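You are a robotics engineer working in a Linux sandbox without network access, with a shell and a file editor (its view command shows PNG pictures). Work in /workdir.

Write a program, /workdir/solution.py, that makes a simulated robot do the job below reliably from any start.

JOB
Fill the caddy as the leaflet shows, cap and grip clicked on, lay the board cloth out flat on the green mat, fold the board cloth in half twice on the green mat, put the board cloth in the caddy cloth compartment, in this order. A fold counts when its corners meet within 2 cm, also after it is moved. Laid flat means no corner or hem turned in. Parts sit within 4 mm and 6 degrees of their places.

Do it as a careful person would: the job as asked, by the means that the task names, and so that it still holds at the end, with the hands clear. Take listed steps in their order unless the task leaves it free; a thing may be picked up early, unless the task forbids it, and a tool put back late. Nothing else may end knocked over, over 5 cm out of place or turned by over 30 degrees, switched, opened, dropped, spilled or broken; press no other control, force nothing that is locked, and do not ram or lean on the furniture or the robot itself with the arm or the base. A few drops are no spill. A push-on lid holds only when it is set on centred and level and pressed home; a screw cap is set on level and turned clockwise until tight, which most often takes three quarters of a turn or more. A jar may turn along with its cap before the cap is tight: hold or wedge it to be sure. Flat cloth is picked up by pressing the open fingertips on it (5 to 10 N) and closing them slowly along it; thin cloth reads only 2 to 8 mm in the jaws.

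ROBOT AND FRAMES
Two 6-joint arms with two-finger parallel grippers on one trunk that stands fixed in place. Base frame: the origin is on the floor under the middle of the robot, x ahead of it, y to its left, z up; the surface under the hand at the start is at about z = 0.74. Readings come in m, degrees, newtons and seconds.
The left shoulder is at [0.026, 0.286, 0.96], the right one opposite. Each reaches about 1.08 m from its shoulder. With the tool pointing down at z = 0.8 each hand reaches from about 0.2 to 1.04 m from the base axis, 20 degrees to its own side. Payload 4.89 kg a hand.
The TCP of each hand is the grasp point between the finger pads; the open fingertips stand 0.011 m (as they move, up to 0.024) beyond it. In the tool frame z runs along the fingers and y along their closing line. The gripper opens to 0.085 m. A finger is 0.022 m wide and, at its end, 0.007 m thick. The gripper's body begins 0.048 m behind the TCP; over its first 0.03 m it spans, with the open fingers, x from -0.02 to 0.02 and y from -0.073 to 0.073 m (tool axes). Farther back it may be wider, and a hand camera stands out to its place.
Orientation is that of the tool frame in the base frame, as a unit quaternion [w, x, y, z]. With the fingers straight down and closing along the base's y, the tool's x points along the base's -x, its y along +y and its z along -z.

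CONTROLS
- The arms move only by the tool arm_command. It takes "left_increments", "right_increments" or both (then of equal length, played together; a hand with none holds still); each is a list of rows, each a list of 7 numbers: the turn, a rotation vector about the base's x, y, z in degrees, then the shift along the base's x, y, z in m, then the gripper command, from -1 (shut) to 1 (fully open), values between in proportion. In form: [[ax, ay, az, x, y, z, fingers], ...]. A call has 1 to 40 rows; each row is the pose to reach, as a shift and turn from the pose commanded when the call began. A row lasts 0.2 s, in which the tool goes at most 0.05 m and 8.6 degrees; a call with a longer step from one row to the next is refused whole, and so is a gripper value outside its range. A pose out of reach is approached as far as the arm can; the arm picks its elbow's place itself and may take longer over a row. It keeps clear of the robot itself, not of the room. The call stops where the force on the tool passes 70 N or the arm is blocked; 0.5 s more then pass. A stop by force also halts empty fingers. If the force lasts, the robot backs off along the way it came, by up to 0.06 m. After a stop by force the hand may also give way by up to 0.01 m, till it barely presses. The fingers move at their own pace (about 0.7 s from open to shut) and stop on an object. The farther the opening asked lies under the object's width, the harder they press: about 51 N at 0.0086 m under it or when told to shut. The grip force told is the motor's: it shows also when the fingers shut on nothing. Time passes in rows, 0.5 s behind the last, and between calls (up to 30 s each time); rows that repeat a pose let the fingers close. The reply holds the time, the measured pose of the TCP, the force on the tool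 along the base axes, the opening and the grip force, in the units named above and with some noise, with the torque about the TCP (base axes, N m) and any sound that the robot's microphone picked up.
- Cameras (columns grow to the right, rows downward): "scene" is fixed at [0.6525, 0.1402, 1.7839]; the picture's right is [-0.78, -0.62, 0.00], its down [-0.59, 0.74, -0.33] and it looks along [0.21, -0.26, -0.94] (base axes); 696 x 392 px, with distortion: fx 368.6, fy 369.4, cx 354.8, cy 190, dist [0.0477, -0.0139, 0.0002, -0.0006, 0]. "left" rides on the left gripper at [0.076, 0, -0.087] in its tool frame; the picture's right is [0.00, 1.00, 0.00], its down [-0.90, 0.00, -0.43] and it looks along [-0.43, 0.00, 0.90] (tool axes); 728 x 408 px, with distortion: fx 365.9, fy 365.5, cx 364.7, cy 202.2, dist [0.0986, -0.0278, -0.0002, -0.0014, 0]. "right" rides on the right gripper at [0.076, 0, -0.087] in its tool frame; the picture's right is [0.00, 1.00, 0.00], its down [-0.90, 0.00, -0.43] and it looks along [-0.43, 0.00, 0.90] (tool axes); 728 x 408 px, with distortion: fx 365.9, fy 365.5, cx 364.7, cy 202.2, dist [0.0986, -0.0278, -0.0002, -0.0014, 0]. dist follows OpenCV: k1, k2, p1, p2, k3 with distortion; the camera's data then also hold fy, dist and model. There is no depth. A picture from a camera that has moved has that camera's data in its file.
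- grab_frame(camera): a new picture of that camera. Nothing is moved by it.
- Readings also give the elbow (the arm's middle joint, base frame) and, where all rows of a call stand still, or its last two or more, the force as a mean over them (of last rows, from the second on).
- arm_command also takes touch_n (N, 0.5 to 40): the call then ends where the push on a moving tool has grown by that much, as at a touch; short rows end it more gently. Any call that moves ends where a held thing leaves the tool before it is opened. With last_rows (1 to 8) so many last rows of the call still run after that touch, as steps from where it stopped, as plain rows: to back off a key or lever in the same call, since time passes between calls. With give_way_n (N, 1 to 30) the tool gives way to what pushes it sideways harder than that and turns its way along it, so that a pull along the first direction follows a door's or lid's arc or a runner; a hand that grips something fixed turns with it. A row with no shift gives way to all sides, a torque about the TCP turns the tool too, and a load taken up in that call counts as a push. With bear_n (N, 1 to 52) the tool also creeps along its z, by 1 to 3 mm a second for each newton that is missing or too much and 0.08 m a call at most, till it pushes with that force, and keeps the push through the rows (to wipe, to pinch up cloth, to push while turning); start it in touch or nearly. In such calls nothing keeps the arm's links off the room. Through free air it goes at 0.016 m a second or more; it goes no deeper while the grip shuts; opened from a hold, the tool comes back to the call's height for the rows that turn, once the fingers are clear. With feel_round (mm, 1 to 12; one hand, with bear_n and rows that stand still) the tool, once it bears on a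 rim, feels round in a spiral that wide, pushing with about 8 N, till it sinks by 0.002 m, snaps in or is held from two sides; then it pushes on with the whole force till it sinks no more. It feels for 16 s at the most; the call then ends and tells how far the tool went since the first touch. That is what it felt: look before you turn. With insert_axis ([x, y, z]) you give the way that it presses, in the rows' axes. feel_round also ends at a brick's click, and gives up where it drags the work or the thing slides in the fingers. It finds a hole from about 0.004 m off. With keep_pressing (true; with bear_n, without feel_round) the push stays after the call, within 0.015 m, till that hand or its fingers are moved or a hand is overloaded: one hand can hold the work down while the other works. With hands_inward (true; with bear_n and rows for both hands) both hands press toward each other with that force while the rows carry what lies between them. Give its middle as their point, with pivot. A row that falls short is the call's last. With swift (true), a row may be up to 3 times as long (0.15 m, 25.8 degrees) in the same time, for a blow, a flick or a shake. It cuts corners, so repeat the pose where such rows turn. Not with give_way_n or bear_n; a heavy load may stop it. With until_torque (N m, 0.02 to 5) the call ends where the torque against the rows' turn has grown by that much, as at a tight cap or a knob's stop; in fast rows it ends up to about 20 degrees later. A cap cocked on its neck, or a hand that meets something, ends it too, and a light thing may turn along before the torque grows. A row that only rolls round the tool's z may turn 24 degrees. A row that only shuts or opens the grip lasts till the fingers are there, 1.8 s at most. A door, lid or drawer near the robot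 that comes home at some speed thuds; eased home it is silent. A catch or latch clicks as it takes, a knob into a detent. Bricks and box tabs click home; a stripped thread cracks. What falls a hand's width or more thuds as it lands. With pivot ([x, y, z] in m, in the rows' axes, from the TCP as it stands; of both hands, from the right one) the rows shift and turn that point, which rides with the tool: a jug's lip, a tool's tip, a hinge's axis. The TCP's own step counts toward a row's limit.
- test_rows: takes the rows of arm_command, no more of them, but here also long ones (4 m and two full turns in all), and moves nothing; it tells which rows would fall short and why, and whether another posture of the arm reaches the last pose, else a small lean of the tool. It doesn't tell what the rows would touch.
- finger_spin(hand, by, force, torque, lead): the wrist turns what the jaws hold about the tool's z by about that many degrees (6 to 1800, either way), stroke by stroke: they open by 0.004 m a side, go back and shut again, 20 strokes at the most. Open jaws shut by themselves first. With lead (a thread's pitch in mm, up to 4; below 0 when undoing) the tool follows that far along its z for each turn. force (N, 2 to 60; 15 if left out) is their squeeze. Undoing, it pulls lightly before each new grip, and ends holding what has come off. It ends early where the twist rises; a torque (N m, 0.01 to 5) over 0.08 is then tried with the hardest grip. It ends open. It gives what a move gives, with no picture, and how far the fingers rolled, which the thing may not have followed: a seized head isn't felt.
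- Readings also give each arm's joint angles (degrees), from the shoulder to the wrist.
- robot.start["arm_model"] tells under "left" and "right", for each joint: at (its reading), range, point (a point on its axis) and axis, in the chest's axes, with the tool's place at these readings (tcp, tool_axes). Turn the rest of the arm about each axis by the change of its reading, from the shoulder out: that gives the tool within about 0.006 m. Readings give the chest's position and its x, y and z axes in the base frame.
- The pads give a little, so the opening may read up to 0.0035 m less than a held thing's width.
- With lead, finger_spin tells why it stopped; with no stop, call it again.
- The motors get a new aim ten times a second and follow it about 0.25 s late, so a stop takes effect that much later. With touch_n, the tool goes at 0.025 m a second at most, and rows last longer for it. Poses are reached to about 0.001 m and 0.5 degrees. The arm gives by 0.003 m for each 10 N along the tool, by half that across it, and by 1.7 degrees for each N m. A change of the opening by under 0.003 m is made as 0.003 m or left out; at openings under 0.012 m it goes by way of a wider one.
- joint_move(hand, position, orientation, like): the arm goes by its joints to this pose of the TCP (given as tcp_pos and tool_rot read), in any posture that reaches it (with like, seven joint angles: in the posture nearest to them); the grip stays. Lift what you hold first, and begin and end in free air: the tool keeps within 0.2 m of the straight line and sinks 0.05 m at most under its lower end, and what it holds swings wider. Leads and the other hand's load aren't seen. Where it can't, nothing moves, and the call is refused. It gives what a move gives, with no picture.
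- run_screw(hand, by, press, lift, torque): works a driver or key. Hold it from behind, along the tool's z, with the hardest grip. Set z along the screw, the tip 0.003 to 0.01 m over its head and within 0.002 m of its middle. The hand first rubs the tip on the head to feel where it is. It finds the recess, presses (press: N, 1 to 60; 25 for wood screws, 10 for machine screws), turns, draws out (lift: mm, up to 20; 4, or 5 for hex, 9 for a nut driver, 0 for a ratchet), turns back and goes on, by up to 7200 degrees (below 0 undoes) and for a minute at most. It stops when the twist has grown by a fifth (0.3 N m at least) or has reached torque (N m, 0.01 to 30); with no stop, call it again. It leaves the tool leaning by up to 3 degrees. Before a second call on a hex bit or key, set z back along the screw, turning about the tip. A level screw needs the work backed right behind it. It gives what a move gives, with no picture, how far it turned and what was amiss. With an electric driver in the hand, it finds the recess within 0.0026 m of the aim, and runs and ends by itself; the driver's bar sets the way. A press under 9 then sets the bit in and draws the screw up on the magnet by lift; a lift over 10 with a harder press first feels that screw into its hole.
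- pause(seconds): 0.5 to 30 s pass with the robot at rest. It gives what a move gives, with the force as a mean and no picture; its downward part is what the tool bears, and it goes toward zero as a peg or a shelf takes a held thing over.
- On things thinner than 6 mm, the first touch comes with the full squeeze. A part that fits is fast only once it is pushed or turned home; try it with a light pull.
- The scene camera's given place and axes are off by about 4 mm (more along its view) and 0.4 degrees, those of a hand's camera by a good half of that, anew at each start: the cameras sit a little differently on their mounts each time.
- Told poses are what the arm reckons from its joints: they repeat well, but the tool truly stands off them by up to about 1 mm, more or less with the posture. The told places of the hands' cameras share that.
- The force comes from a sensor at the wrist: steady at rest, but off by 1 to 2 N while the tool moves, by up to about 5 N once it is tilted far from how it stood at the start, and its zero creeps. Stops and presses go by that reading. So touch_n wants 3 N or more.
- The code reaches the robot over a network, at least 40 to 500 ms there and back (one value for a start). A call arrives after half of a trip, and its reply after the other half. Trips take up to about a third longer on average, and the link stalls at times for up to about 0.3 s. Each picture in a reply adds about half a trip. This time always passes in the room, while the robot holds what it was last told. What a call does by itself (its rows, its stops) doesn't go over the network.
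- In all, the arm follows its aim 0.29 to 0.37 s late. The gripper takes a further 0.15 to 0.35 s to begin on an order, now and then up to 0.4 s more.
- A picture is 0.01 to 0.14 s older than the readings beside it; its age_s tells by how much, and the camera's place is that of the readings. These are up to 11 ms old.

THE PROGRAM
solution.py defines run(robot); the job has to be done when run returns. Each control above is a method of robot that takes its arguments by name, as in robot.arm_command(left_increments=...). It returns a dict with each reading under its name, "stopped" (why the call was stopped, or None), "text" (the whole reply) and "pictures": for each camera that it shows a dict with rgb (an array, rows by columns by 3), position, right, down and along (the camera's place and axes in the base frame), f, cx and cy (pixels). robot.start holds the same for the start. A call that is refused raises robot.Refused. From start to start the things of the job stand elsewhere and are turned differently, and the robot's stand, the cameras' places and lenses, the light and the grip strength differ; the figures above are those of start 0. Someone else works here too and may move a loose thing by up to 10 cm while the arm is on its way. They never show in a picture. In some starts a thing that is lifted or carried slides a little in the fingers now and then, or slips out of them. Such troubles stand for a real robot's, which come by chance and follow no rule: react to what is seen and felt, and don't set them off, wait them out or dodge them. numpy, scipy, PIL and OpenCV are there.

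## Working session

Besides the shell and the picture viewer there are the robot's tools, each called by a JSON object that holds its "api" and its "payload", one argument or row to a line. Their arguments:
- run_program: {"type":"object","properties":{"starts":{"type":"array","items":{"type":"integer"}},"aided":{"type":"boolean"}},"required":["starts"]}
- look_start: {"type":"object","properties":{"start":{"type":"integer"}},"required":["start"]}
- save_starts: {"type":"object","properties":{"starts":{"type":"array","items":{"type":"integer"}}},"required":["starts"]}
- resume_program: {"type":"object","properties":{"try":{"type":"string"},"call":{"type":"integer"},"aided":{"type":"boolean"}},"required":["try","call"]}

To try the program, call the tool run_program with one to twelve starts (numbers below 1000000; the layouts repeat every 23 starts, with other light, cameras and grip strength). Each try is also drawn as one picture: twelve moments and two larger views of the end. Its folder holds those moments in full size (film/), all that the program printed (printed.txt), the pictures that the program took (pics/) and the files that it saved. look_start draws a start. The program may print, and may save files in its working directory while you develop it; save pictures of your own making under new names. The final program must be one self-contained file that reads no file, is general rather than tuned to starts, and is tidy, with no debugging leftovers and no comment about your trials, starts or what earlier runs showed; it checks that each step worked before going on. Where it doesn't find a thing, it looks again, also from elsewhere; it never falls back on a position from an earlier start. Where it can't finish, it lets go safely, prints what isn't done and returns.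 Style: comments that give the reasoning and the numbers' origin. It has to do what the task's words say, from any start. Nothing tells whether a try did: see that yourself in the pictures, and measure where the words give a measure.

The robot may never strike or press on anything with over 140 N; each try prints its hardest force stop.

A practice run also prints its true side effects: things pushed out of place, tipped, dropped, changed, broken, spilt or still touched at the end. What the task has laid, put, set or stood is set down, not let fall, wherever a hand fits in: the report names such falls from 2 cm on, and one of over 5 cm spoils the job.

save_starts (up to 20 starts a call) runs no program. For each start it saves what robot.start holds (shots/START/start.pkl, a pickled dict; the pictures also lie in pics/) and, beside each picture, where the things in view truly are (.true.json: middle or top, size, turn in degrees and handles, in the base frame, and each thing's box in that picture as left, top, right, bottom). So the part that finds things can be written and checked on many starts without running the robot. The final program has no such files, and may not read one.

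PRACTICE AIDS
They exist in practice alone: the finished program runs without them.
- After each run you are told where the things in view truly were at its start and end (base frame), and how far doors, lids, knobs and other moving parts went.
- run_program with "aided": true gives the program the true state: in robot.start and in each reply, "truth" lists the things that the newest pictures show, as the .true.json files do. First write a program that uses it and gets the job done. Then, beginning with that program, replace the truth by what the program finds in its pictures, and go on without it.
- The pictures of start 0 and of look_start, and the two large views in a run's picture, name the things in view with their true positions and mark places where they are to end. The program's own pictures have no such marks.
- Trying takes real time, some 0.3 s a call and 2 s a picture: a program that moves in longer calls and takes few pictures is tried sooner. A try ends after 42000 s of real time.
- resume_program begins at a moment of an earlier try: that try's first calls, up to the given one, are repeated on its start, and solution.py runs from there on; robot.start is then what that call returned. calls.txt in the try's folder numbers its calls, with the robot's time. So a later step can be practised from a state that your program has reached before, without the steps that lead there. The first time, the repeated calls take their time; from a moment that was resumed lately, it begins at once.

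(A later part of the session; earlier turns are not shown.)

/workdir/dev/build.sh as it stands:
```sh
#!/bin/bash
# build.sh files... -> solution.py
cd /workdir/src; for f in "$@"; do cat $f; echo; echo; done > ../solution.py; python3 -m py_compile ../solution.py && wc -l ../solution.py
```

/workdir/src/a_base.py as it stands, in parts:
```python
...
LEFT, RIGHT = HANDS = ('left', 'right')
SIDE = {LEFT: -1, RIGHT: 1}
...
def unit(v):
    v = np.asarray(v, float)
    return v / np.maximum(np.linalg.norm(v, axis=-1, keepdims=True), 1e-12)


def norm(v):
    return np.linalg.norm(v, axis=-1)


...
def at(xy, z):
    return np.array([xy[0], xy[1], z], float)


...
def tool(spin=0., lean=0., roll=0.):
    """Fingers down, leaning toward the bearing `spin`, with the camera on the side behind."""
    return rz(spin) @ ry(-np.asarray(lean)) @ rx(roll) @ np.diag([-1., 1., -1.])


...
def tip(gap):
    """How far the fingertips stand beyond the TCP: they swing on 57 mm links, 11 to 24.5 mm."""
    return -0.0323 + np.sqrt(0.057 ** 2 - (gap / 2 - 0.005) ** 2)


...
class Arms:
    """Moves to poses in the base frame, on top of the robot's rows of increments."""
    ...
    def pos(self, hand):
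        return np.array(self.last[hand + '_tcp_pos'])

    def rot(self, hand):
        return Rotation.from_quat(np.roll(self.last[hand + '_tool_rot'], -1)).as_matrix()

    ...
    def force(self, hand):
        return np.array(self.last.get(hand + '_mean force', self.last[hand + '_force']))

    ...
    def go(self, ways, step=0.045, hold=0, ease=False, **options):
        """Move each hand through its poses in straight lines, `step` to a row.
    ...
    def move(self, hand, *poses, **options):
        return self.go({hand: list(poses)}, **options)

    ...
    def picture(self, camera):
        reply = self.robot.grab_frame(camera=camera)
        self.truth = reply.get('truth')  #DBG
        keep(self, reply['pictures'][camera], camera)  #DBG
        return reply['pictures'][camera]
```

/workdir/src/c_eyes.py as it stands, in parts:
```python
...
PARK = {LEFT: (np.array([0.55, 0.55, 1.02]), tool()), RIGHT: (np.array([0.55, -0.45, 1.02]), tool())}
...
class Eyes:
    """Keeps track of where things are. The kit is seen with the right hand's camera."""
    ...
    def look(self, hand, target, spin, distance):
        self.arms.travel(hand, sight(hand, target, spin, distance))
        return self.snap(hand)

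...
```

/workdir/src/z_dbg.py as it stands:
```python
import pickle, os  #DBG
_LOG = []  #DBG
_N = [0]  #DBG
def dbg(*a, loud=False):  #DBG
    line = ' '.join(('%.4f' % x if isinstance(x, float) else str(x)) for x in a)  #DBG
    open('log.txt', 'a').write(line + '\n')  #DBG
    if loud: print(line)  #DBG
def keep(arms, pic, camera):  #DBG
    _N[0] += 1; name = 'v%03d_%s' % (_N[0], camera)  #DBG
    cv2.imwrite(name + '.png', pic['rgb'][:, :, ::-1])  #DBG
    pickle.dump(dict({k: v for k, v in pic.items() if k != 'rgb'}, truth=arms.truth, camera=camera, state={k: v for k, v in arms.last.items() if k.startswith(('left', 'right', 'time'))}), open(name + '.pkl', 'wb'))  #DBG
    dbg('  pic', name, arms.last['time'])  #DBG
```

```bash
cd /workdir && cat dev/e8.py dev/e9.py dev/e15.py; cat dev/v.py dev/w4.py dev/tile.py dev/sub.py
```

```text
def first_lay(b,y0):
    L,Rr='left','right'
    b.go(**{h:(b.pos(h)+[0,0,0.06],None) for h in BASE},step=0.03)
    w=np.linalg.norm(tipof(b,L)-tipof(b,Rr))
    b.go(**{h:([0.66,y0-SIDE[h]*min(w,0.17)/2,1.08],tool(SIDE[h]*60,10)) for h in BASE},step=0.035)
    w=stretch(b)
    pose=lambda h,x,z,s,lean: tips([x,y0-SIDE[h]*w/2,z],tool(SIDE[h]*s,lean))
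    b.go(**{h:[pose(h,0.66,1.0,60,10),pose(h,0.68,0.96,60,10),pose(h,0.80,0.82,50,15),pose(h,0.88,0.77,45,20),pose(h,0.95,0.752,45,30)] for h in BASE},step=0.025,hold=1)
    b.grip(left=0.05,right=0.05,n=3)
    b.go(**{h:(b.pos(h)+[-0.03,0,0.12],None) for h in BASE})
def hem_lay(b,T,y0,gap,inset):
    L,Rr='left','right'
    C=T.C[:,:2]; i=np.argsort(C[:,0])[:2]; i=i[np.argsort(-C[i,1])]
    pts={};Rs={}
    for h,j in zip((L,Rr),i):
        k=min(T.corners,key=lambda k:np.linalg.norm(k['p']-C[j]))
        hem,side=(k['v'],k['u']) if h==L else (k['u'],k['v'])
        n=np.array([-hem[1],hem[0]]); n*=np.sign(n@side)
        q=k['p']+hem*0.018+n*(inset+gap/2)
        a=bearing(hem); print(h,'corner',k['p'],C[j],round(k['angle']),'hem',a.round())
        pts[h]=(q,a); Rs[h]=tool(a,15)
    pinch(b,pts,gap=gap,Rs=Rs)
    b.go(**{h:(b.pos(h)+[0,0,0.06],None) for h in BASE},step=0.03)
    w=np.linalg.norm(tipof(b,L)-tipof(b,Rr))
    pose=lambda h,x,z,lean,tilt=0: tips([x,y0-SIDE[h]*w/2,z],turn([0,-tilt,0])@tool(SIDE[h]*90,lean))
    b.go(**{h:pose(h,0.76,1.06,15) for h in BASE},step=0.035)
    w=stretch(b); cloth(b,'scene','hang')
    b.go(**{h:[pose(h,0.985,1.05,15,45)] for h in BASE},step=0.03,hold=3,ease=True)
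    b.go(**{h:[pose(h,0.975,0.98,15,45),pose(h,0.86,0.83,15,25),pose(h,0.75,0.765,15,10),pose(h,0.70,0.75,15,0)] for h in BASE},step=0.025,hold=1)
    cloth(b,'scene','low')
    for h in BASE:
        b.go(**{h:(b.pos(h)-[0,0,0.015],None)},touch_n=3)
        b.grip(**{h:gap},n=3,bear_n=3,insert_axis=[0,0,-1])
    b.go(**{h:(b.pos(h)+[0,0,0.12],None) for h in BASE})
def run(robot):
    b=Bot(robot)
    y0=b.thing('green mat')['top'][1]
    c=np.array(b.thing('board cloth')['centre'])
    shove_caddy(b,y0)
    b.go(right=PARK['right'])
    T=look_cloth(b,'left',c,'heap',0.36)
    heap_pick(b,T); first_lay(b,y0)
    b.go(right=PARK['right'])
    T=look_cloth(b,'left',[0.80,y0],'laid')
    hem_lay(b,T,y0,0.04,0.008)
    b.go(right=PARK['right'])
    T=look_cloth(b,'left',[0.80,y0],'laid2')
def run(robot):
    b=Bot(robot); y0=0.008
    w=0.259
    pose=lambda h,x,z,lean,tilt=0: tips([x,y0-SIDE[h]*w/2,z],turn([0,-tilt,0])@tool(SIDE[h]*90,lean))
    b.go(**{h:[pose(h,0.995,1.05,15,45)] for h in BASE},step=0.03,hold=3,ease=True)
    b.go(**{h:[pose(h,0.99,0.98,15,45),pose(h,0.88,0.84,15,20),pose(h,0.78,0.79,15,-15),pose(h,0.732,0.77,10,-30),pose(h,0.732,0.756,5,-30),pose(h,0.736,0.748,0,0)] for h in BASE},step=0.025,hold=1)
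    b.go(**{h:pose(h,0.736,0.7425,0,0) for h in BASE},hold=2); print(b.force('left'),b.force('right'),tipof(b,'left'),tipof(b,'right'))
    n=6
    b.send({h:[(b.pos(h)+[-0.035*min(k,n)/n,0,-0.002-0.003*(min(k,n)/n)**2],b.rot(h)) for k in range(1,n+3)] for h in BASE},{h:[0.045*min(k,n)/n for k in range(1,n+3)] for h in BASE})
    print(b.force('left'),b.force('right'),b.opening('left'))
    cloth(b,'right','open')
    b.go(**{h:(b.pos(h)+[0.0,0,0.12],None) for h in BASE})
    c,C=cloth(b)
    mid={'left':(C[1]+C[2])[:2]/2+[0,-0.02],'right':(C[0]+C[3])[:2]/2+[0,0.02]}
    b.go(right=PARK['right'])
    T=look_cloth(b,'left',[0.80,y0],'flat')
    b.go(left=([0.8,0.14,0.9],tool(-90)),right=([0.8,-0.14,0.9],tool(90)))
    pinch2(b,mid,{h:tool(SIDE[h]*90,10) for h in BASE})
    w=np.linalg.norm(tipof(b,'left')-tipof(b,'right')); yc=(tipof(b,'left')+tipof(b,'right'))[1]/2
    pose=lambda h,x,z,tilt=0: tips([x,yc-SIDE[h]*w/2,z],turn([0,-tilt,0])@tool(SIDE[h]*90,10))
    b.go(**{h:pose(h,0.87,0.90) for h in BASE},step=0.02,hold=2)
    cloth(b,'right','hang')
    b.go(**{h:[pose(h,0.87,0.885,10),pose(h,0.80,0.825,20),pose(h,0.73,0.77,40),pose(h,0.70,0.753,45)] for h in BASE},step=0.02,hold=1)
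    b.grip(left=0.025,right=0.025,n=2)
    b.go(**{h:[(b.pos(h)-0.04*b.rot(h)[:,2],None),(b.pos(h)+[-0.03,0,0.12],None)] for h in BASE})
    b.go(right=PARK['right'])
    T=look_cloth(b,'left',[0.80,y0],'fold1'); print(T.C.tolist())
def edge(R,gap,xy,z):
    s=np.sign(-R[2,0]) if abs(R[2,0])>0.02 else 0
    return (at(xy,z)-tip(gap)*R[:,2]-s*0.011*R[:,0],R)
def spread(C): return round(max(np.linalg.norm(a-b) for a in C for b in C),3)
def fold2(b):
    L,Rr='left','right'; G=0.045
    RL=tool(180,-10); RR=tool(0,22)
    b.go(left=([0.8,0.1,0.9],tool(-120,0))); b.go(left=([0.83,0.02,0.85],RL))
    c,C=cloth(b); y=C[:,1].mean(); xh=C[:2,0].mean(); b.gap[L]=b.gap[Rr]=G; xc=xh-0.143
    b.go(left=[edge(RL,G,[xh-0.010,y],0.79),edge(RL,G,[xh-0.010,y],0.752)],right=[([0.6,-0.2,0.9],RR),edge(RR,G,[xh-0.20,y],0.78)])
    b.go(left=edge(RL,G,[xh-0.010,y],0.735),touch_n=3)
    b.go(left=(b.pos(L)+[-0.011,0,-0.0005],None),step=0.003)
    b.go(left=[(b.pos(L)+[0,0,0.012],None),edge(RL,G,[xh-0.006,y],0.755)],hold=1)
    b.go(left=edge(RL,G,[xh-0.006,y],0.735),touch_n=4)
    b.go(right=edge(RR,G,[xc,y],0.76)); b.go(right=edge(RR,G,[xc,y],0.735),touch_n=4)
    b.grip(left=0,right=0,n=5,hold=2,bear_n=8,insert_axis=[0,0,-1]); print(b.opening(L),b.opening(Rr))
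    cloth(b,Rr,'pinched')
    T0={h:tipof(b,h) for h in BASE}; R0={h:b.rot(h) for h in BASE}; m=(T0[L]+T0[Rr])/2
    def pose(h,x,y,z,spin,tilt=0):
        M=turn([0,-tilt,0])@rz(spin); return tips(np.array([x,y,z])+M@(T0[h]-m),M@R0[h])
    b.go(**{h:pose(h,m[0],m[1],0.90,0) for h in BASE},step=0.02,hold=2); cloth(b,L,'hang')
    b.go(**{h:[pose(h,m[0]+(0.88-m[0])*t,m[1],0.90,90*t,15*t) for t in np.linspace(0,1,7)[1:]] for h in BASE},hold=2); cloth(b,'scene')
    b.go(**{h:[pose(h,x,m[1],z,90,t) for x,z,t in [(0.90,0.87,20),(0.885,0.86,20),(0.84,0.853,20),(0.79,0.82,30),(0.745,0.775,40),(0.715,0.757,45)]] for h in BASE},step=0.015,hold=1)
    c,C=cloth(b); print('spread',spread(C))
    b.grip(left=0.025,right=0.025,n=2)
    b.go(**{h:[(b.pos(h)-0.04*(turn([0,-45,0])@-UP),None),(b.pos(h)+[-0.03,0,0.12],None)] for h in BASE})
def carry(b,T):
    h='right'; P=T.P; y=(P[:,1].max()+P[:,1].min())/2; x=P[abs(P[:,1]-y)<0.015,0].min(); print('spine',x,y)
    b.go(left=PARK['left'])
    R=tool(90)
    edge_pinch(b,{h:np.array([x,y])},[1,0],{h:R},take=0.026,gap=0.036,tilt=8); cloth(b,h,'spine')
    R=b.rot(h); t=tipof(b,h)
    pose=lambda x,y,z,tilt=0: tips([x,y,z],turn([0,-tilt,0])@R)
    b.go(right=[pose(t[0]+0.02,y,0.80),pose(t[0]+0.06,y,0.87),pose(t[0]+0.08,y,0.93)],step=0.02,hold=2); c,C=cloth(b,h,'hang'); print(spread(C))
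    cx,cy=b.thing('caddy cloth compartment')['top'][:2]
    b.go(right=[pose(cx+0.085,cy,0.93,10)],step=0.03,hold=2,ease=True)
    b.go(right=[pose(cx+x,cy,z,t) for x,z,t in [(0.075,0.868,10),(0.04,0.855,10),(0.0,0.82,15),(-0.04,0.775,15),(-0.055,0.757,10)]],step=0.015,hold=1)
    c,C=cloth(b); print(spread(C))
    b.grip(right=0.03,n=2)
    b.go(right=(b.pos(h)+[0,0,0.12],None))
    T=look_cloth(b,h,[cx,cy],'stowed',0.3); print(T.C.tolist(),'spread',spread(T.C))
def run(robot):
    b=Bot(robot); fold2(b)
    b.go(right=PARK['right'])
    T=look_cloth(b,'left',[0.78,0.01],'fold2',0.3); print(T.C.tolist(),'spread',spread(T.C))
    carry(b,T)
import glob,sys,os,pickle,time
for f in ('a_base','b_things','c_see','c_eyes'): exec(open(f'/workdir/src/{f}.py').read())
def dbg(*a,loud=False): print(*a)
def load(f,mount):
    d=pickle.load(open(f[:-4]+'.pkl','rb')); d['rgb']=cv2.imread(f[:-4]+'.png')[:,:,::-1]; st=d['state']; h=d['camera']
    hand=None if h=='scene' else (np.array(st[h+'_tcp_pos']),Rotation.from_quat(np.roll(st[h+'_tool_rot'],-1)).as_matrix(),st[h+'_finger_gap'])
    P=Picture(d,mount,hand); P.name=os.path.basename(f)[:-4]; return P
def pics(run,ids,mount): return [load(glob.glob(f'/workdir/runs/{run}/v{i:03d}_*.png')[0],mount) for i in ids]
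def draw(P,things=(),fingers=True):
    im=np.clip(P.rgb[:,:,::-1]*190,0,255).astype(np.uint8).copy()
    if fingers: cv2.drawContours(im,cv2.findContours(1-P.free,cv2.RETR_LIST,cv2.CHAIN_APPROX_NONE)[0],-1,(255,0,255),1)
    for t in things:
        for pts,c in t.pieces():
            o=P.outline(t,pts,c,2.5,P.free)
            if o is None: continue
            for q,d in zip(P.project(t.place(o[0])),o[2]): cv2.circle(im,tuple(q.round().astype(int).tolist()),1,(0,255,0) if abs(d)<1.2 else (0,0,255),-1)
    cv2.putText(im,P.name,(3,14),0,0.5,(0,0,255),1); return im
def sheet(ims,cols,sc=1,out='/workdir/dev/a.png'):
    ims=[cv2.resize(i,None,fx=sc,fy=sc,interpolation=cv2.INTER_AREA) for i in ims]
    H=max(i.shape[0] for i in ims); W=max(i.shape[1] for i in ims); ims=[cv2.copyMakeBorder(i,0,H-i.shape[0],0,W-i.shape[1],0) for i in ims]
    while len(ims)%cols: ims.append(ims[0]*0)
    cv2.imwrite(out,np.vstack([np.hstack(ims[j:j+cols]) for j in range(0,len(ims),cols)]))
exec(open('/workdir/dev/v.py').read())
ims=[]
for s in (1,2,3,5,6,8,9,11,13,16,21):
    run='042_start%d'%s; mount=np.zeros(6)
    M=pics(run,[11,12,13],mount); T={t['name']:t for p in M for t in p.data['truth']}; top=np.array(T['green mat']['top'])
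    m=fit(Thing('mat',top+[0.006,-0.005,0]),M,STANDING,reaches=(12,8,5,3,2.5),calibrate=True)
    print(s,((m.p-top)*1000).round(1),round(m.yaw,2),round(m.match,2),round(m.views,2),(mount[:3]*1000).round(1),mount[3:].round(2))
    P=pics(run,[14],mount)[0]; t=[t for t in P.data['truth'] if t['name']=='board cloth'][0]; c=np.array(t['centre'])
    pl=Plan(c[:2]-0.16,c[:2]+0.16,0.001); im=np.clip(P.sample(pl.where(P,0.745))[:,:,::-1]*200,0,255).astype(np.uint8)[::-1,::-1].copy()
    for k,q in enumerate(t['own_corners']):
        r,cc=(c[:2]+0.16-q[:2])*1000; cv2.circle(im,(int(cc),int(r)),3,(255,0,0),-1); cv2.putText(im,str(k),(int(cc)+4,int(r)),0,0.5,(255,0,0),1)
    cv2.putText(im,str(s),(3,14),0,0.5,(0,0,255),1); ims.append(im[:320,:320])
sheet(ims,4,1.15)
import sys, cv2, numpy as np, os
# tile.py out cols scale files...
out,cols,sc=sys.argv[1],int(sys.argv[2]),float(sys.argv[3])
ims=[]
for f in sys.argv[4:]:
    im=cv2.imread(f)
    if sc!=1: im=cv2.resize(im,None,fx=sc,fy=sc,interpolation=cv2.INTER_AREA if sc<1 else cv2.INTER_CUBIC)
    cv2.putText(im,os.path.basename(f)[:-4],(3,14),0,0.5,(0,0,255),1); ims.append(im)
H=max(i.shape[0] for i in ims); W=max(i.shape[1] for i in ims)
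ims=[cv2.copyMakeBorder(i,0,H-i.shape[0],0,W-i.shape[1],0) for i in ims]
while len(ims)%cols: ims.append(np.zeros_like(ims[0]))
cv2.imwrite(out,np.vstack([np.hstack(ims[j:j+cols]) for j in range(0,len(ims),cols)]))
def sub(f,a,b,n=1):
    f='/workdir/src/'+f
    s=open(f).read(); assert s.count(a)>=1,(f,a); assert n==0 or s.count(a)==1,('many',f,a); open(f,'w').write(s.replace(a,b))
```

```bash
cd /workdir && python3 dev/w4.py; ls runs | tail -60 | tr '\n' ' '
```

```text
1 [0.6 0.2 0. ] -0.49 0.69 2.14 [ 2.1 -0.3  2.9] [-0.05 -0.17  0.04]
2 [-0.2  0.2 -0. ] 0.29 0.77 2.15 [ 0.8 -1.6  2.5] [-0.36 -0.15 -0.18]
3 [ 2.4 -1.2  0. ] 0.36 0.71 2.25 [ 1.2 -2.9  3.5] [-0.1   0.04 -0.06]
5 [-0.8 -1.4 -0. ] -0.15 0.55 2.08 [-1.7  1.6  4.8] [-0.15 -0.    0.11]
6 [-0.3 -1.6  0. ] -0.06 0.65 2.21 [ 3.3 -1.4  6.8] [ 0.09 -0.   -0.02]
8 [ 0.1 -0.6  0. ] 0.1 0.49 2.16 [1.2 0.3 2.4] [-0.06 -0.02 -0.06]
9 [-2.   1.1  0. ] 0.15 0.97 2.13 [3.5 1.6 4.1] [-0.13 -0.18 -0.36]
11 [ 0.3 -0.5  0. ] -0.06 0.61 2.16 [ 1.1 -1.5  6.6] [-0.17 -0.12  0.05]
13 [ 0.2  0.4 -0. ] 0.06 0.59 2.19 [ 4.4 -0.6  2.7] [-0.18 -0.16 -0.05]
16 [-0.6 -0.6 -0. ] -0.13 0.75 2.14 [0.4 0.1 5.8] [-0.05  0.21  0.08]
21 [ 0.3 -0.6  0. ] -0.01 0.64 2.1 [ 0.1 -2.1  6.1] [-0.03  0.1  -0.16]
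011_start9 012_start9 013_start9 014_start9 015_start9 016_start9 017_start9 018_start9 019_start9 020_start9 021_start9 022_start9 023_start9 024_start9 025_start9 026_start9 027_start9 028_start9 029_start9 030_start9 031_start9 032_start9 033_start9 034_start9 035_start9 036_start9 037_start9 038_start9 039_start9 040_start22 041_start0 041_start22 041_start7 042_start1 042_start11 042_start13 042_start16 042_start2 042_start21 042_start3 042_start5 042_start6 042_start8 042_start9 043_start0 043_start22 043_start5 043_start7 044_start1 044_start10 044_start11 044_start12 044_start13 044_start2 044_start22 044_start3 044_start5 044_start6 044_start8 044_start9 
```

View /workdir/start0/pics/000_scene.png

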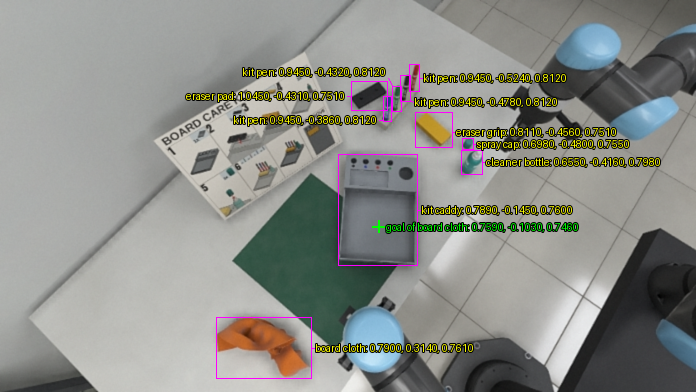

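View /workdir/dev/a.png

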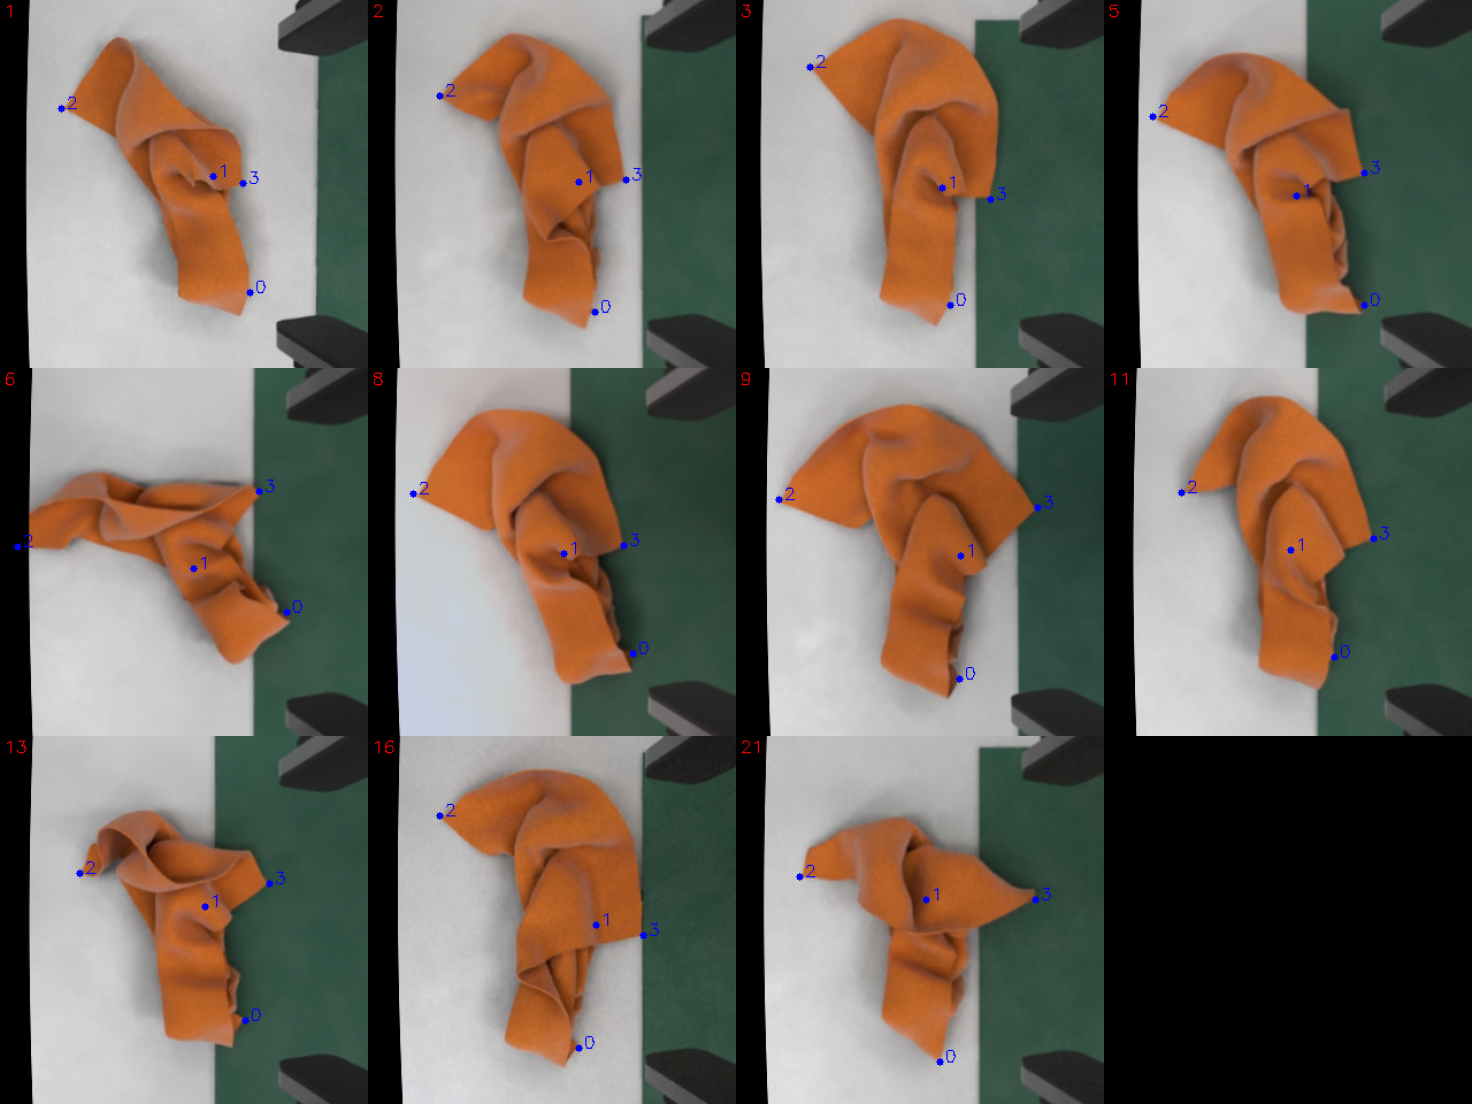

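```bash
cd /workdir && cat > src/t_lib.py <<'EOF'
def tips(xyz, R, gap=0.):
    return np.array(xyz, float) - tip(gap) * R[:, 2], R
def tipof(arms, h): return arms.pos(h) + tip(0) * arms.rot(h)[:, 2]
def true_cloth(arms, tag='', cam='scene'):
    arms.picture(cam); t = [t for t in arms.truth if t['name'] == 'board cloth'][0]; C = np.array(t['own_corners'])
    dbg(tag, C.round(4).tolist(), t['lies_open'], t['top_z'], 'sides', norm(C - np.roll(C, 1, 0)).round(3), 'spread %.4f' % max(norm(a - b) for a in C for b in C), loud=True)
    return C
EOF
cat > src/t_drag.py <<'EOF'
def drag(arms, pts, Rs, by, force, gap=0., step=0.008):
    for h in pts: arms.gap[h] = gap
    arms.go({h: [tips(at(pts[h], 0.83), Rs[h], gap), tips(at(pts[h], 0.757), Rs[h], gap)] for h in pts})
    for h in pts: arms.move(h, tips(at(pts[h], 0.735), Rs[h], gap), touch_n=4)
    p0 = {h: tipof(arms, h) for h in pts}
    arms.go({h: (arms.pos(h) + by[h], None) for h in pts}, step=step, hold=2, bear_n=force, insert_axis=[0, 0, -1])
    print('dragged', [(h, (tipof(arms, h) - p0[h]).round(4).tolist(), arms.force(h).tolist()) for h in pts], arms.last['time'])
    arms.go({h: (arms.pos(h) + [0, 0, 0.08], None) for h in pts})
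def run(robot):
    arms = Arms(robot); eyes = Eyes(arms)
    C = true_cloth(arms, 'start')
    arms.go({LEFT: ([0.7, 0.16, 0.9], tool(-60)), RIGHT: ([0.7, -0.14, 0.9], tool(60))})
    def pair(C, near):
        i = np.argsort(C[:, 0]); i = i[:2] if near else i[2:]; i = i[np.argsort(-C[i, 1])]
        return {h: C[j, :2] + 0.022 * unit(C.mean(0) - C[j])[:2] for h, j in zip(HANDS, i)}
    Rs = {h: tool(SIDE[h] * 60, 5) for h in HANDS}
    drag(arms, pair(C, True), Rs, {h: np.array([-0.1, 0, 0]) for h in HANDS}, 6)
    C = true_cloth(arms, 'near 0.1, 6 N')
    drag(arms, pair(C, False), Rs, {h: np.array([0.08, 0, 0]) for h in HANDS}, 4, step=0.015)
    C = true_cloth(arms, 'far 0.08, 4 N')
    drag(arms, pair(C, True), Rs, {h: np.array([-0.03, -0.015 * SIDE[h], 0]) for h in HANDS}, 3)
    C = true_cloth(arms, 'near out, 3 N')
    arms.move(RIGHT, PARK[RIGHT]); eyes.look(LEFT, at(C.mean(0), 0.74), -90, 0.42)
EOF
dev/build.sh a_base.py z_dbg.py b_things.py c_see.py c_eyes.py t_lib.py t_drag.py
```

```text
960 ../solution.py
```

{"api": "resume_program", "payload": {
  "try": "016_start9",
  "call": 59,
  "aided": true
}}

```text
start 9: the program ran to its end; ended at 213 s after 23 calls; force stops 0; side effects: none; picture: runs/045_start9/film.png
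truly, at the start (base frame, m): kit caddy middle [0.881, -0.304, 0.758], turned -89.0 degrees; kit pen middle [0.945, -0.528, 0.812], turned -90.0 degrees; kit pen middle [0.945, -0.436, 0.812], turned -90.0 degrees; kit pen middle [0.945, -0.574, 0.812], turned -90.0 degrees; kit pen middle [0.945, -0.482, 0.812], turned -90.0 degrees; cleaner bottle middle [0.956, -0.623, 0.798], turned 35.0 degrees; eraser pad middle [0.653, -0.49, 0.751], turned -156.0 degrees; spray cap middle [1.027, -0.49, 0.755], turned 69.0 degrees; eraser grip middle [0.789, -0.506, 0.751], turned -138.0 degrees; board cloth middle [0.882, 0.263, 0.758], its own corners [[0.772, 0.229, 0.742], [0.879, 0.228, 0.741], [0.927, 0.386, 0.745], [0.921, 0.161, 0.743]], 30% lying open; green mat top [0.835, 0.008, 0.742], turned -90.0 degrees; caddy cloth compartment top [0.829, -0.305, 0.744], turned -89.0 degrees
truly, at the end (base frame, m): kit caddy middle [0.881, -0.304, 0.758], turned -89.0 degrees; kit pen middle [0.945, -0.528, 0.812], turned -90.0 degrees; kit pen middle [0.945, -0.436, 0.812], turned -90.0 degrees; kit pen middle [0.945, -0.574, 0.812], turned -90.0 degrees; kit pen middle [0.945, -0.482, 0.812], turned -90.0 degrees; cleaner bottle middle [0.956, -0.623, 0.798], turned 35.0 degrees; eraser pad middle [0.653, -0.49, 0.751], turned -156.0 degrees; spray cap middle [1.027, -0.49, 0.755], turned 69.0 degrees; eraser grip middle [0.789, -0.506, 0.751], turned -138.0 degrees; board cloth middle [0.739, 0.001, 0.743], its own corners [[0.59, -0.149, 0.741], [0.592, 0.148, 0.741], [0.889, 0.15, 0.748], [0.886, -0.146, 0.743]], 100% lying open; green mat top [0.835, 0.008, 0.742], turned -90.0 degrees; caddy cloth compartment top [0.829, -0.305, 0.744], turned -89.0 degrees
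start [[0.687, -0.137, 0.743], [0.689, 0.157, 0.743], [0.979, 0.164, 0.746], [0.976, -0.132, 0.743]] 0.9800 0.7530 sides [0.289 0.294 0.29  0.296] spread 0.4194
dragged [('left', [-0.0994, -0.0004, -0.0023], [1.36, -0.07, 5.7]), ('right', [-0.0993, 0.0003, -0.0022], [1.14, -0.63, 5.66])] 179.3
near 0.1, 6 N [[0.595, -0.137, 0.741], [0.595, 0.156, 0.741], [0.891, 0.165, 0.745], [0.889, -0.133, 0.743]] 0.9800 0.7500 sides [0.294 0.293 0.296 0.298] spread 0.4229
dragged [('left', [0.0797, 0.0002, -0.0014], [-1.37, 0.11, 1.48]), ('right', [0.0786, -0.0001, -0.0012], [-2.79, -0.51, 3.25])] 191.4
far 0.08, 4 N [[0.616, -0.139, 0.741], [0.615, 0.159, 0.741], [0.912, 0.162, 0.747], [0.913, -0.131, 0.743]] 1.0000 0.7500 sides [0.297 0.298 0.297 0.293] spread 0.4222
dragged [('left', [-0.0301, 0.0151, -0.0016], [0.16, -0.62, 1.27]), ('right', [-0.03, -0.0145, -0.0004], [0.54, 0.98, 3.29])] 203.6
near out, 3 N [[0.59, -0.149, 0.741], [0.592, 0.148, 0.741], [0.889, 0.15, 0.748], [0.886, -0.146, 0.743]] 1.0000 0.7480 sides [0.296 0.297 0.297 0.296] spread 0.4229
```

```bash
cd /workdir && cat dev/e16.py dev/e18.py dev/e23.py | cut -c1-260; for r in 031 032 033 034 035 036 037 038 039; do echo == $r; grep -a "cloth\|spread" runs/${r}_start9/printed.txt | cut -c1-200 | tail -5; done
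```

```text
def spread(C): return round(max(np.linalg.norm(a-b) for a in C for b in C),3)
def run(robot):
    b=Bot(robot); L,Rr='left','right'
    T=look_cloth(b,'left',[0.78,0.01],'fold2',0.3)
    b.gap[Rr]=0.03; b.go(right=[([0.728,-0.304,0.9],tool(90)),([0.728,-0.304,0.777],tool(90))]); b.grip(right=0,hold=1)
    b.go(right=([0.603,-0.29,0.777],tool(89)),step=0.02); b.grip(right=0.03); b.go(right=([0.65,-0.2,0.9],tool(90)))
    P=T.P; y1,y0=P[:,1].max(),P[:,1].min(); ys={L:y1-0.020,Rr:y0+0.016}
    pts={h:np.array([P[abs(P[:,1]-y)<0.008,0].min(),y]) for h,y in ys.items()}; print(pts)
    b.go(left=([0.7,0.12,0.9],tool(-90,12)))
    edge_pinch(b,pts,[1,0],{h:tool(SIDE[h]*90,12) for h in BASE},take=0.028,gap=0.036,tilt=8); cloth(b,L,'spine')
    T0={h:tipof(b,h) for h in BASE}; R0={h:b.rot(h) for h in BASE}; m=(T0[L]+T0[Rr])/2; y=m[1]
    def pose(h,x,y,z,tilt=0):
        M=turn([0,-tilt,0]); return tips(np.array([x,y,z])+M@(T0[h]-m),M@R0[h])
    b.go(**{h:[pose(h,m[0]+0.01,y,0.80),pose(h,m[0]+0.04,y,0.87),pose(h,m[0]+0.05,y,0.92,10)] for h in BASE},step=0.02,hold=2); c,C=cloth(b,L,'hang'); print(spread(C))
    cx,cy=b.thing('caddy cloth compartment')['top'][:2]
    b.go(**{h:[pose(h,cx+0.075,cy,0.92,15)] for h in BASE},step=0.03,hold=2,ease=True); cloth(b,Rr,'over')
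    b.go(**{h:[pose(h,cx+x,cy,z,t) for x,z,t in [(0.07,0.865,15),(0.035,0.855,15),(-0.005,0.82,15),(-0.045,0.775,15),(-0.06,0.757,10)]] for h in BASE},step=0.015,hold=1)
    c,C=cloth(b); print(spread(C))
    b.grip(right=0.025,left=0.025,n=2)
    b.go(**{h:(b.pos(h)+[0,0,0.12],None) for h in BASE}); b.go(left=PARK[L])
    T=look_cloth(b,Rr,[cx,cy],'stowed',0.3); print(T.C.tolist(),'spread',spread(T.C))
def edge(R,gap,xy,z):
    s=np.sign(-R[2,0]) if abs(R[2,0])>0.02 else 0
    return (at(xy,z)-tip(gap)*R[:,2]-s*0.011*R[:,0],R)
def spread(C): return round(max(np.linalg.norm(a-b) for a in C for b in C),3)
def fold2(b):
    L,Rr='left','right'; G=0.042
    RL=tool(180,-9); RR=tool(0,28)
    b.go(left=([0.8,0.1,0.9],tool(-120,0))); b.go(left=([0.83,0.02,0.85],RL))
    c,C=cloth(b); y=C[:,1].mean(); xh=C[:2,0].mean(); b.gap[L]=b.gap[Rr]=G; xc=xh-0.143
    b.go(left=[edge(RL,G,[xh-0.010,y],0.79),edge(RL,G,[xh-0.010,y],0.752)],right=[([0.6,-0.2,0.9],RR),edge(RR,G,[xh-0.20,y],0.78)])
    b.go(left=edge(RL,G,[xh-0.010,y],0.735),touch_n=3)
    b.go(left=(b.pos(L)+[-0.009,0,-0.0005],None),step=0.003)
    b.go(left=[(b.pos(L)+[0,0,0.012],None),edge(RL,G,[xh-0.005,y],0.755)],hold=1)
    b.go(left=edge(RL,G,[xh-0.005,y],0.735),touch_n=4)
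    b.go(right=edge(RR,G,[xc,y],0.76)); b.go(right=edge(RR,G,[xc,y],0.735),touch_n=4)
    b.grip(left=0,right=0,n=5,hold=2,bear_n=8,insert_axis=[0,0,-1]); print(b.opening(L),b.opening(Rr))
    b.go(**{h:(b.pos(h)+[0,0,0.008],None) for h in BASE},step=0.01); cloth(b,L,'pinched')
    b.grip(left=0.036,n=2); RL=tool(180,0)
    b.go(left=tips([xh-0.016,y,0.753],RL,0.0),step=0.01); b.grab(L,'regrip')
    b.grip(left=0,n=3,hold=2); print(b.opening(L),b.opening(Rr)); cloth(b)
    T0={h:tipof(b,h) for h in BASE}; R0={h:b.rot(h) for h in BASE}; m=(T0[L]+T0[Rr])/2
    def pose(h,x,y,z,spin,tilt=0):
        M=turn([0,-tilt,0])@rz(spin); return tips(np.array([x,y,z])+M@(T0[h]-m),M@R0[h])
    b.go(**{h:pose(h,m[0],m[1],0.90,0) for h in BASE},step=0.02,hold=2)
    b.go(**{h:[pose(h,m[0]+(0.86-m[0])*t,m[1],0.90,90*t,15*t) for t in np.linspace(0,1,7)[1:]] for h in BASE},hold=2); cloth(b,'scene')
    b.go(**{h:[pose(h,x-0.025,m[1],z,90,t) for x,z,t in [(0.90,0.875,20),(0.885,0.865,20),(0.84,0.858,20),(0.79,0.825,30),(0.745,0.778,40),(0.715,0.759,45)]] for h in BASE},step=0.015,hold=1)
    b.grip(left=0.025,right=0.025,n=2)
    b.go(**{h:[(b.pos(h)-0.04*(turn([0,-45,0])@-UP),None),(b.pos(h)+[-0.03,0,0.12],None)] for h in BASE})
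def carry(b):
    L,Rr='left','right'
    T=look_cloth(b,'left',[0.76,0.01],'fold2',0.3); print(T.C.tolist(),'spread',spread(T.C))
    P=T.P; y1,y0=P[:,1].max(),P[:,1].min(); ys={L:y1-0.020,Rr:y0+0.016}
    pts={h:np.array([P[abs(P[:,1]-y)<0.008,0].min(),y]) for h,y in ys.items()}
    b.go(left=([0.7,0.12,0.9],tool(-90,12)))
    edge_pinch(b,pts,[1,0],{h:tool(SIDE[h]*90,12) for h in BASE},take=0.018,gap=0.028,tilt=4,n=6); cloth(b,L,'spine')
    T0={h:tipof(b,h) for h in BASE}; R0={h:tool(SIDE[h]*90,12) for h in BASE}; m=(T0[L]+T0[Rr])/2; y=m[1]
    def pose(h,x,y,z,tilt=0):
        M=turn([0,-tilt,0]); return tips(np.array([x,y,z])+M@(T0[h]-m),M@R0[h])
    b.go(**{h:[pose(h,m[0]-0.01,y,0.752,10),pose(h,0.572,y,0.749,45)] for h in BASE},step=0.015); cloth(b)
    b.grip(left=0.06,right=0.06,n=3); b.go(**{h:pose(h,0.585,y,0.752,40) for h in BASE},step=0.01); cloth(b,L,'over')
    b.grip(left=0,right=0,n=5,hold=2); print(b.opening(L),b.opening(Rr),b.force(L),b.force(Rr)); cloth(b,L,'faces')
    b.go(**{h:[pose(h,0.60,y,0.80,30),pose(h,0.64,y,0.87,15),pose(h,0.68,y,0.92,10)] for h in BASE},step=0.02,hold=2); c,C=cloth(b)
    cx,cy=b.thing('caddy cloth compartment')['top'][:2]
    b.go(**{h:[pose(h,cx+0.075,cy,0.92,15)] for h in BASE},step=0.03,hold=2,ease=True)
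    b.go(**{h:[pose(h,cx+x,cy,z,t) for x,z,t in [(0.07,0.86,15),(0.04,0.85,15),(0.005,0.82,20),(-0.03,0.78,30),(-0.043,0.763,32)]] for h in BASE},step=0.015,hold=1)
    print(b.force(L),b.force(Rr))
    b.grip(right=0.02,left=0.02,n=2)
    b.go(**{h:(b.pos(h)+[-0.05,0,0.09],None) for h in BASE}); b.go(left=PARK[L])
    T=look_cloth(b,Rr,[cx,cy],'stowed',0.3); print(T.C.tolist(),'spread',spread(T.C))
def run(robot):
    b=Bot(robot); L,Rr='left','right'
    fold2(b); b.go(right=PARK['right']); carry(b)
def spread(C): return round(max(np.linalg.norm(a-b) for a in C for b in C),3)
def scoop(b,pts,R0,take,G):
    tilt={h:np.degrees(0.0034/(G+0.007)) for h in pts}
    def pose(h,g,z):
        M=turn([0,-tilt[h],0]); return tips(at(pts[h]+[take,0],z)-g/2*M[:,0],M@R0[h],g)
    for h in pts: b.gap[h]=G
    b.go(**{h:[pose(h,G,0.80),pose(h,G,0.758)] for h in pts},hold=3)
    z0={h:(b.force(h),np.array(b.last[h+'_wrist_torque'])) for h in pts}
    for h in pts:
        b.go(**{h:pose(h,G,0.738)},touch_n=4)
        for k in range(5):
            z=b.pos(h)[2]-pose(h,G,0)[0][2]
            b.go(**{h:pose(h,G,z)},hold=3,bear_n=8,insert_axis=[0,0,-1])
            F=b.force(h)-z0[h][0]; T=np.array(b.last[h+'_wrist_torque'])-z0[h][1]
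            d=-(T[1]+tip(G)*F[0])/F[2]; print(h,round(tilt[h],2),round(z,4),F,T,round(d,3))
            if -0.008<d<0.02: break
            tilt[h]+=0.6*np.sign(d)
    n=8; gs=[G*(1-min(k,n)/n) for k in range(1,n+3)]; z={h:b.pos(h)[2]-pose(h,G,0)[0][2] for h in pts}
    b.send({h:[(at(pose(h,g,0)[0],b.pos(h)[2]),pose(h,g,0)[1]) for g in gs] for h in pts},{h:gs for h in pts},bear_n=8,insert_axis=[0,0,-1])
    print('scooped',[(h,tipof(b,h).round(4).tolist(),b.opening(h)) for h in pts])
def run(robot):
    b=Bot(robot); L,Rr='left','right'
    T=look_cloth(b,'left',[0.76,0.01],'fold2',0.3)
    P=T.P; y1,y0=P[:,1].max(),P[:,1].min(); ys={L:y1-0.020,Rr:y0+0.015}
    pts={h:np.array([P[abs(P[:,1]-y)<0.008,0].min(),y]) for h,y in ys.items()}
    b.go(left=([0.7,0.12,0.9],tool(-90,12))); R0={L:tool(-90,4),Rr:tool(90,5)}
    scoop(b,pts,R0,0.045,0.05); cloth(b,L,'held'); b.grab(Rr,'held')
    T0={h:tipof(b,h) for h in BASE}; m=(T0[L]+T0[Rr])/2; y=m[1]
    def pose(h,x,y,z,tilt=0):
        M=turn([0,-tilt,0]); return tips(np.array([x,y,z])+M@(T0[h]-m),M@R0[h])
    b.go(**{h:[pose(h,m[0]+0.01,y,0.80),pose(h,m[0]+0.03,y,0.90)] for h in BASE},step=0.02,hold=2); c,C=cloth(b,L,'hang')
    cx,cy=b.thing('caddy cloth compartment')['top'][:2]
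    b.go(**{h:[pose(h,cx+0.075,cy,0.90,25)] for h in BASE},step=0.03,hold=2,ease=True)
    b.go(**{h:[pose(h,cx+x,cy,z,t) for x,z,t in [(0.075,0.86,25),(0.04,0.842,25),(0.01,0.815,20),(-0.02,0.77,10),(-0.03,0.752,3),(-0.045,0.7495,3)]] for h in BASE},step=0.012,hold=1)
    cloth(b,L,'down'); print(b.force(L),b.force(Rr))
    n=5
    b.send({h:[(b.pos(h)+[-0.02*k/n,0,-0.002*k/n],b.rot(h)) for k in range(1,n+1)] for h in BASE},{h:[0.04*k/n for k in range(1,n+1)] for h in BASE})
    cloth(b,L,'open')
    b.go(**{h:(b.pos(h)+[0,0,0.09],None) for h in BASE}); b.go(left=PARK[L])
    T=look_cloth(b,Rr,[cx,cy],'stowed',0.3); print(T.C.tolist(),'spread',spread(T.C))
== 031
[[0.851, 0.081, 0.745], [0.841, 0.078, 0.745], [0.841, 0.078, 0.743], [0.843, 0.071, 0.749]] spread 0.013
  cloth spine [[0.851, 0.077, 0.745], [0.842, 0.078, 0.745], [0.841, 0.078, 0.743], [0.838, 0.066, 0.749]] 0.25 0.768 sides [0.017 0.009 0.002 0.014]
  cloth hang [[0.804, 0.067, 0.777], [0.776, 0.056, 0.779], [0.77, 0.065, 0.783], [0.811, 0.026, 0.786]] 0.09 0.933 sides [0.043 0.03  0.012 0.057]
  cloth None [[0.917, -0.26, 0.758], [0.906, -0.272, 0.745], [0.888, -0.238, 0.745], [0.912, -0.292, 0.761]] 0.22 0.776 sides [0.033 0.021 0.038 0.061]
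[[0.92, -0.258, 0.746], [0.9, -0.268, 0.745], [0.891, -0.236, 0.745], [0.915, -0.29, 0.753]] spread 0.06
== 032
  cloth spine [[0.849, 0.081, 0.745], [0.841, 0.078, 0.745], [0.841, 0.078, 0.743], [0.84, 0.075, 0.748]] 0.25 0.76 sides [0.011 0.009 0.002 0.006]
  cloth hang [[0.784, 0.064, 0.767], [0.768, 0.072, 0.778], [0.767, 0.075, 0.78], [0.782, 0.069, 0.789]] 0.07 0.929 sides [0.023 0.021 0.004 0.018]
  cloth over [[0.796, -0.244, 0.77], [0.78, -0.235, 0.781], [0.779, -0.231, 0.783], [0.793, -0.238, 0.793]] 0.07 0.933 sides [0.024 0.021 0.005 0.019]
  cloth None [[0.792, -0.238, 0.745], [0.773, -0.233, 0.745], [0.766, -0.231, 0.745], [0.775, -0.232, 0.746]] 0.26 0.77 sides [0.018 0.02  0.007 0.009]
[[0.793, -0.237, 0.745], [0.774, -0.233, 0.745], [0.766, -0.231, 0.745], [0.776, -0.232, 0.746]] spread 0.028
== 033
  cloth None [[0.895, 0.083, 0.761], [0.877, 0.083, 0.762], [0.869, 0.083, 0.771], [0.894, 0.078, 0.78]] 0.09 0.919 sides [0.02  0.018 0.012 0.027]
[[0.854, 0.084, 0.744], [0.852, 0.077, 0.743], [0.842, 0.081, 0.743], [0.837, 0.086, 0.747]] spread 0.018
  cloth spine [[0.861, 0.079, 0.744], [0.858, 0.073, 0.743], [0.845, 0.079, 0.743], [0.833, 0.088, 0.743]] 0.25 0.765 sides [0.029 0.007 0.014 0.015]
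  cloth None [[0.815, -0.014, 0.743], [0.805, -0.01, 0.743], [0.776, 0.064, 0.766], [0.782, 0.073, 0.799]] 0.12 0.927 sides [0.109 0.011 0.083 0.035]
[[0.799, -0.325, 0.754], [0.801, -0.334, 0.746], [0.745, -0.248, 0.748], [0.771, -0.251, 0.745]] spread 0.103
== 034
  cloth None [[0.826, 0.091, 0.744], [0.825, 0.087, 0.743], [0.814, 0.092, 0.743], [0.809, 0.088, 0.749]] 0.27 0.763 sides [0.018 0.004 0.012 0.009]
  cloth over [[0.826, 0.091, 0.744], [0.825, 0.087, 0.743], [0.814, 0.092, 0.743], [0.809, 0.088, 0.749]] 0.27 0.763 sides [0.018 0.004 0.012 0.009]
  cloth faces [[0.826, 0.091, 0.744], [0.825, 0.087, 0.743], [0.814, 0.092, 0.743], [0.809, 0.088, 0.749]] 0.27 0.763 sides [0.018 0.004 0.012 0.009]
  cloth None [[0.826, 0.091, 0.744], [0.825, 0.087, 0.743], [0.814, 0.092, 0.743], [0.809, 0.088, 0.749]] 0.27 0.763 sides [0.018 0.004 0.012 0.009]
[[0.826, 0.091, 0.744], [0.825, 0.087, 0.743], [0.814, 0.092, 0.743], [0.809, 0.088, 0.749]] spread 0.018
== 035
  cloth None [[0.81, 0.072, 0.744], [0.809, 0.068, 0.743], [0.8, 0.076, 0.743], [0.794, 0.073, 0.749]] 0.26 0.763 sides [0.017 0.004 0.012 0.009]
  cloth over [[0.81, 0.072, 0.744], [0.809, 0.068, 0.743], [0.8, 0.076, 0.743], [0.795, 0.073, 0.749]] 0.27 0.756 sides [0.016 0.004 0.012 0.008]
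  cloth faces [[0.81, 0.072, 0.744], [0.809, 0.068, 0.743], [0.8, 0.076, 0.743], [0.795, 0.073, 0.749]] 0.27 0.756 sides [0.016 0.004 0.012 0.008]
  cloth None [[0.81, 0.072, 0.744], [0.809, 0.068, 0.743], [0.8, 0.076, 0.743], [0.795, 0.073, 0.749]] 0.27 0.756 sides [0.016 0.004 0.012 0.008]
[[0.81, 0.072, 0.744], [0.809, 0.068, 0.743], [0.8, 0.076, 0.743], [0.795, 0.073, 0.749]] spread 0.016
== 036
  cloth over [[0.808, 0.098, 0.744], [0.809, 0.094, 0.743], [0.796, 0.098, 0.743], [0.789, 0.095, 0.749]] 0.27 0.765 sides [0.02  0.004 0.014 0.01 ]
  cloth over2 [[0.808, 0.098, 0.744], [0.809, 0.094, 0.743], [0.796, 0.098, 0.743], [0.789, 0.095, 0.749]] 0.27 0.765 sides [0.02  0.004 0.014 0.01 ]
  cloth faces [[0.808, 0.098, 0.744], [0.809, 0.094, 0.743], [0.796, 0.098, 0.743], [0.789, 0.095, 0.749]] 0.27 0.765 sides [0.02  0.004 0.014 0.01 ]
  cloth None [[0.808, 0.098, 0.744], [0.809, 0.094, 0.743], [0.796, 0.098, 0.743], [0.789, 0.095, 0.749]] 0.27 0.765 sides [0.02  0.004 0.014 0.01 ]
[[0.808, 0.098, 0.744], [0.809, 0.094, 0.743], [0.796, 0.098, 0.743], [0.789, 0.095, 0.749]] spread 0.021
== 037
  cloth dragged [[0.742, 0.073, 0.744], [0.741, 0.067, 0.743], [0.73, 0.074, 0.743], [0.694, 0.081, 0.748]] 0.28 0.774 sides [0.049 0.006 0.013 0.037]
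  cloth over [[0.742, 0.073, 0.744], [0.741, 0.067, 0.743], [0.73, 0.074, 0.743], [0.694, 0.081, 0.748]] 0.28 0.774 sides [0.049 0.006 0.013 0.037]
  cloth faces [[0.742, 0.073, 0.744], [0.741, 0.067, 0.743], [0.73, 0.074, 0.743], [0.695, 0.083, 0.746]] 0.27 0.767 sides [0.048 0.006 0.013 0.036]
  cloth None [[0.707, 0.027, 0.743], [0.698, 0.022, 0.743], [0.671, 0.07, 0.769], [0.687, 0.076, 0.797]] 0.09 0.929 sides [0.076 0.01  0.061 0.033]
[[0.802, -0.282, 0.745], [0.793, -0.289, 0.745], [0.717, -0.239, 0.745], [0.78, -0.25, 0.745]] spread 0.095
== 038
  cloth held [[0.808, 0.111, 0.744], [0.811, 0.101, 0.745], [0.813, 0.093, 0.743], [0.791, 0.105, 0.748]] 0.23 0.778 sides [0.018 0.01  0.008 0.026]
  cloth hang [[0.749, 0.104, 0.779], [0.73, 0.099, 0.778], [0.723, 0.098, 0.781], [0.753, 0.096, 0.799]] 0.07 0.914 sides [0.022 0.02  0.008 0.035]
  cloth down [[0.778, -0.205, 0.745], [0.75, -0.214, 0.745], [0.747, -0.22, 0.745], [0.759, -0.205, 0.745]] 0.2 0.781 sides [0.019 0.029 0.007 0.019]
  cloth open [[0.775, -0.2, 0.745], [0.745, -0.209, 0.745], [0.743, -0.216, 0.745], [0.757, -0.2, 0.745]] 0.25 0.769 sides [0.018 0.031 0.007 0.021]
[[0.775, -0.2, 0.745], [0.745, -0.209, 0.745], [0.743, -0.216, 0.745], [0.757, -0.2, 0.745]] spread 0.036
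== 039
  cloth held [[0.827, 0.09, 0.744], [0.825, 0.087, 0.743], [0.814, 0.092, 0.743], [0.809, 0.089, 0.749]] 0.21 0.776 sides [0.019 0.004 0.012 0.008]
  cloth hang [[0.756, 0.096, 0.771], [0.734, 0.098, 0.772], [0.727, 0.087, 0.763], [0.755, 0.089, 0.796]] 0.08 0.921 sides [0.026 0.022 0.016 0.043]
  cloth down [[0.776, -0.211, 0.745], [0.769, -0.221, 0.745], [0.754, -0.223, 0.745], [0.76, -0.234, 0.752]] 0.23 0.781 sides [0.029 0.012 0.015 0.014]
  cloth open [[0.769, -0.208, 0.745], [0.762, -0.218, 0.745], [0.747, -0.221, 0.745], [0.755, -0.232, 0.752]] 0.24 0.781 sides [0.029 0.012 0.015 0.015]
[[0.769, -0.208, 0.745], [0.763, -0.218, 0.745], [0.747, -0.221, 0.745], [0.755, -0.232, 0.753]] spread 0.029
```

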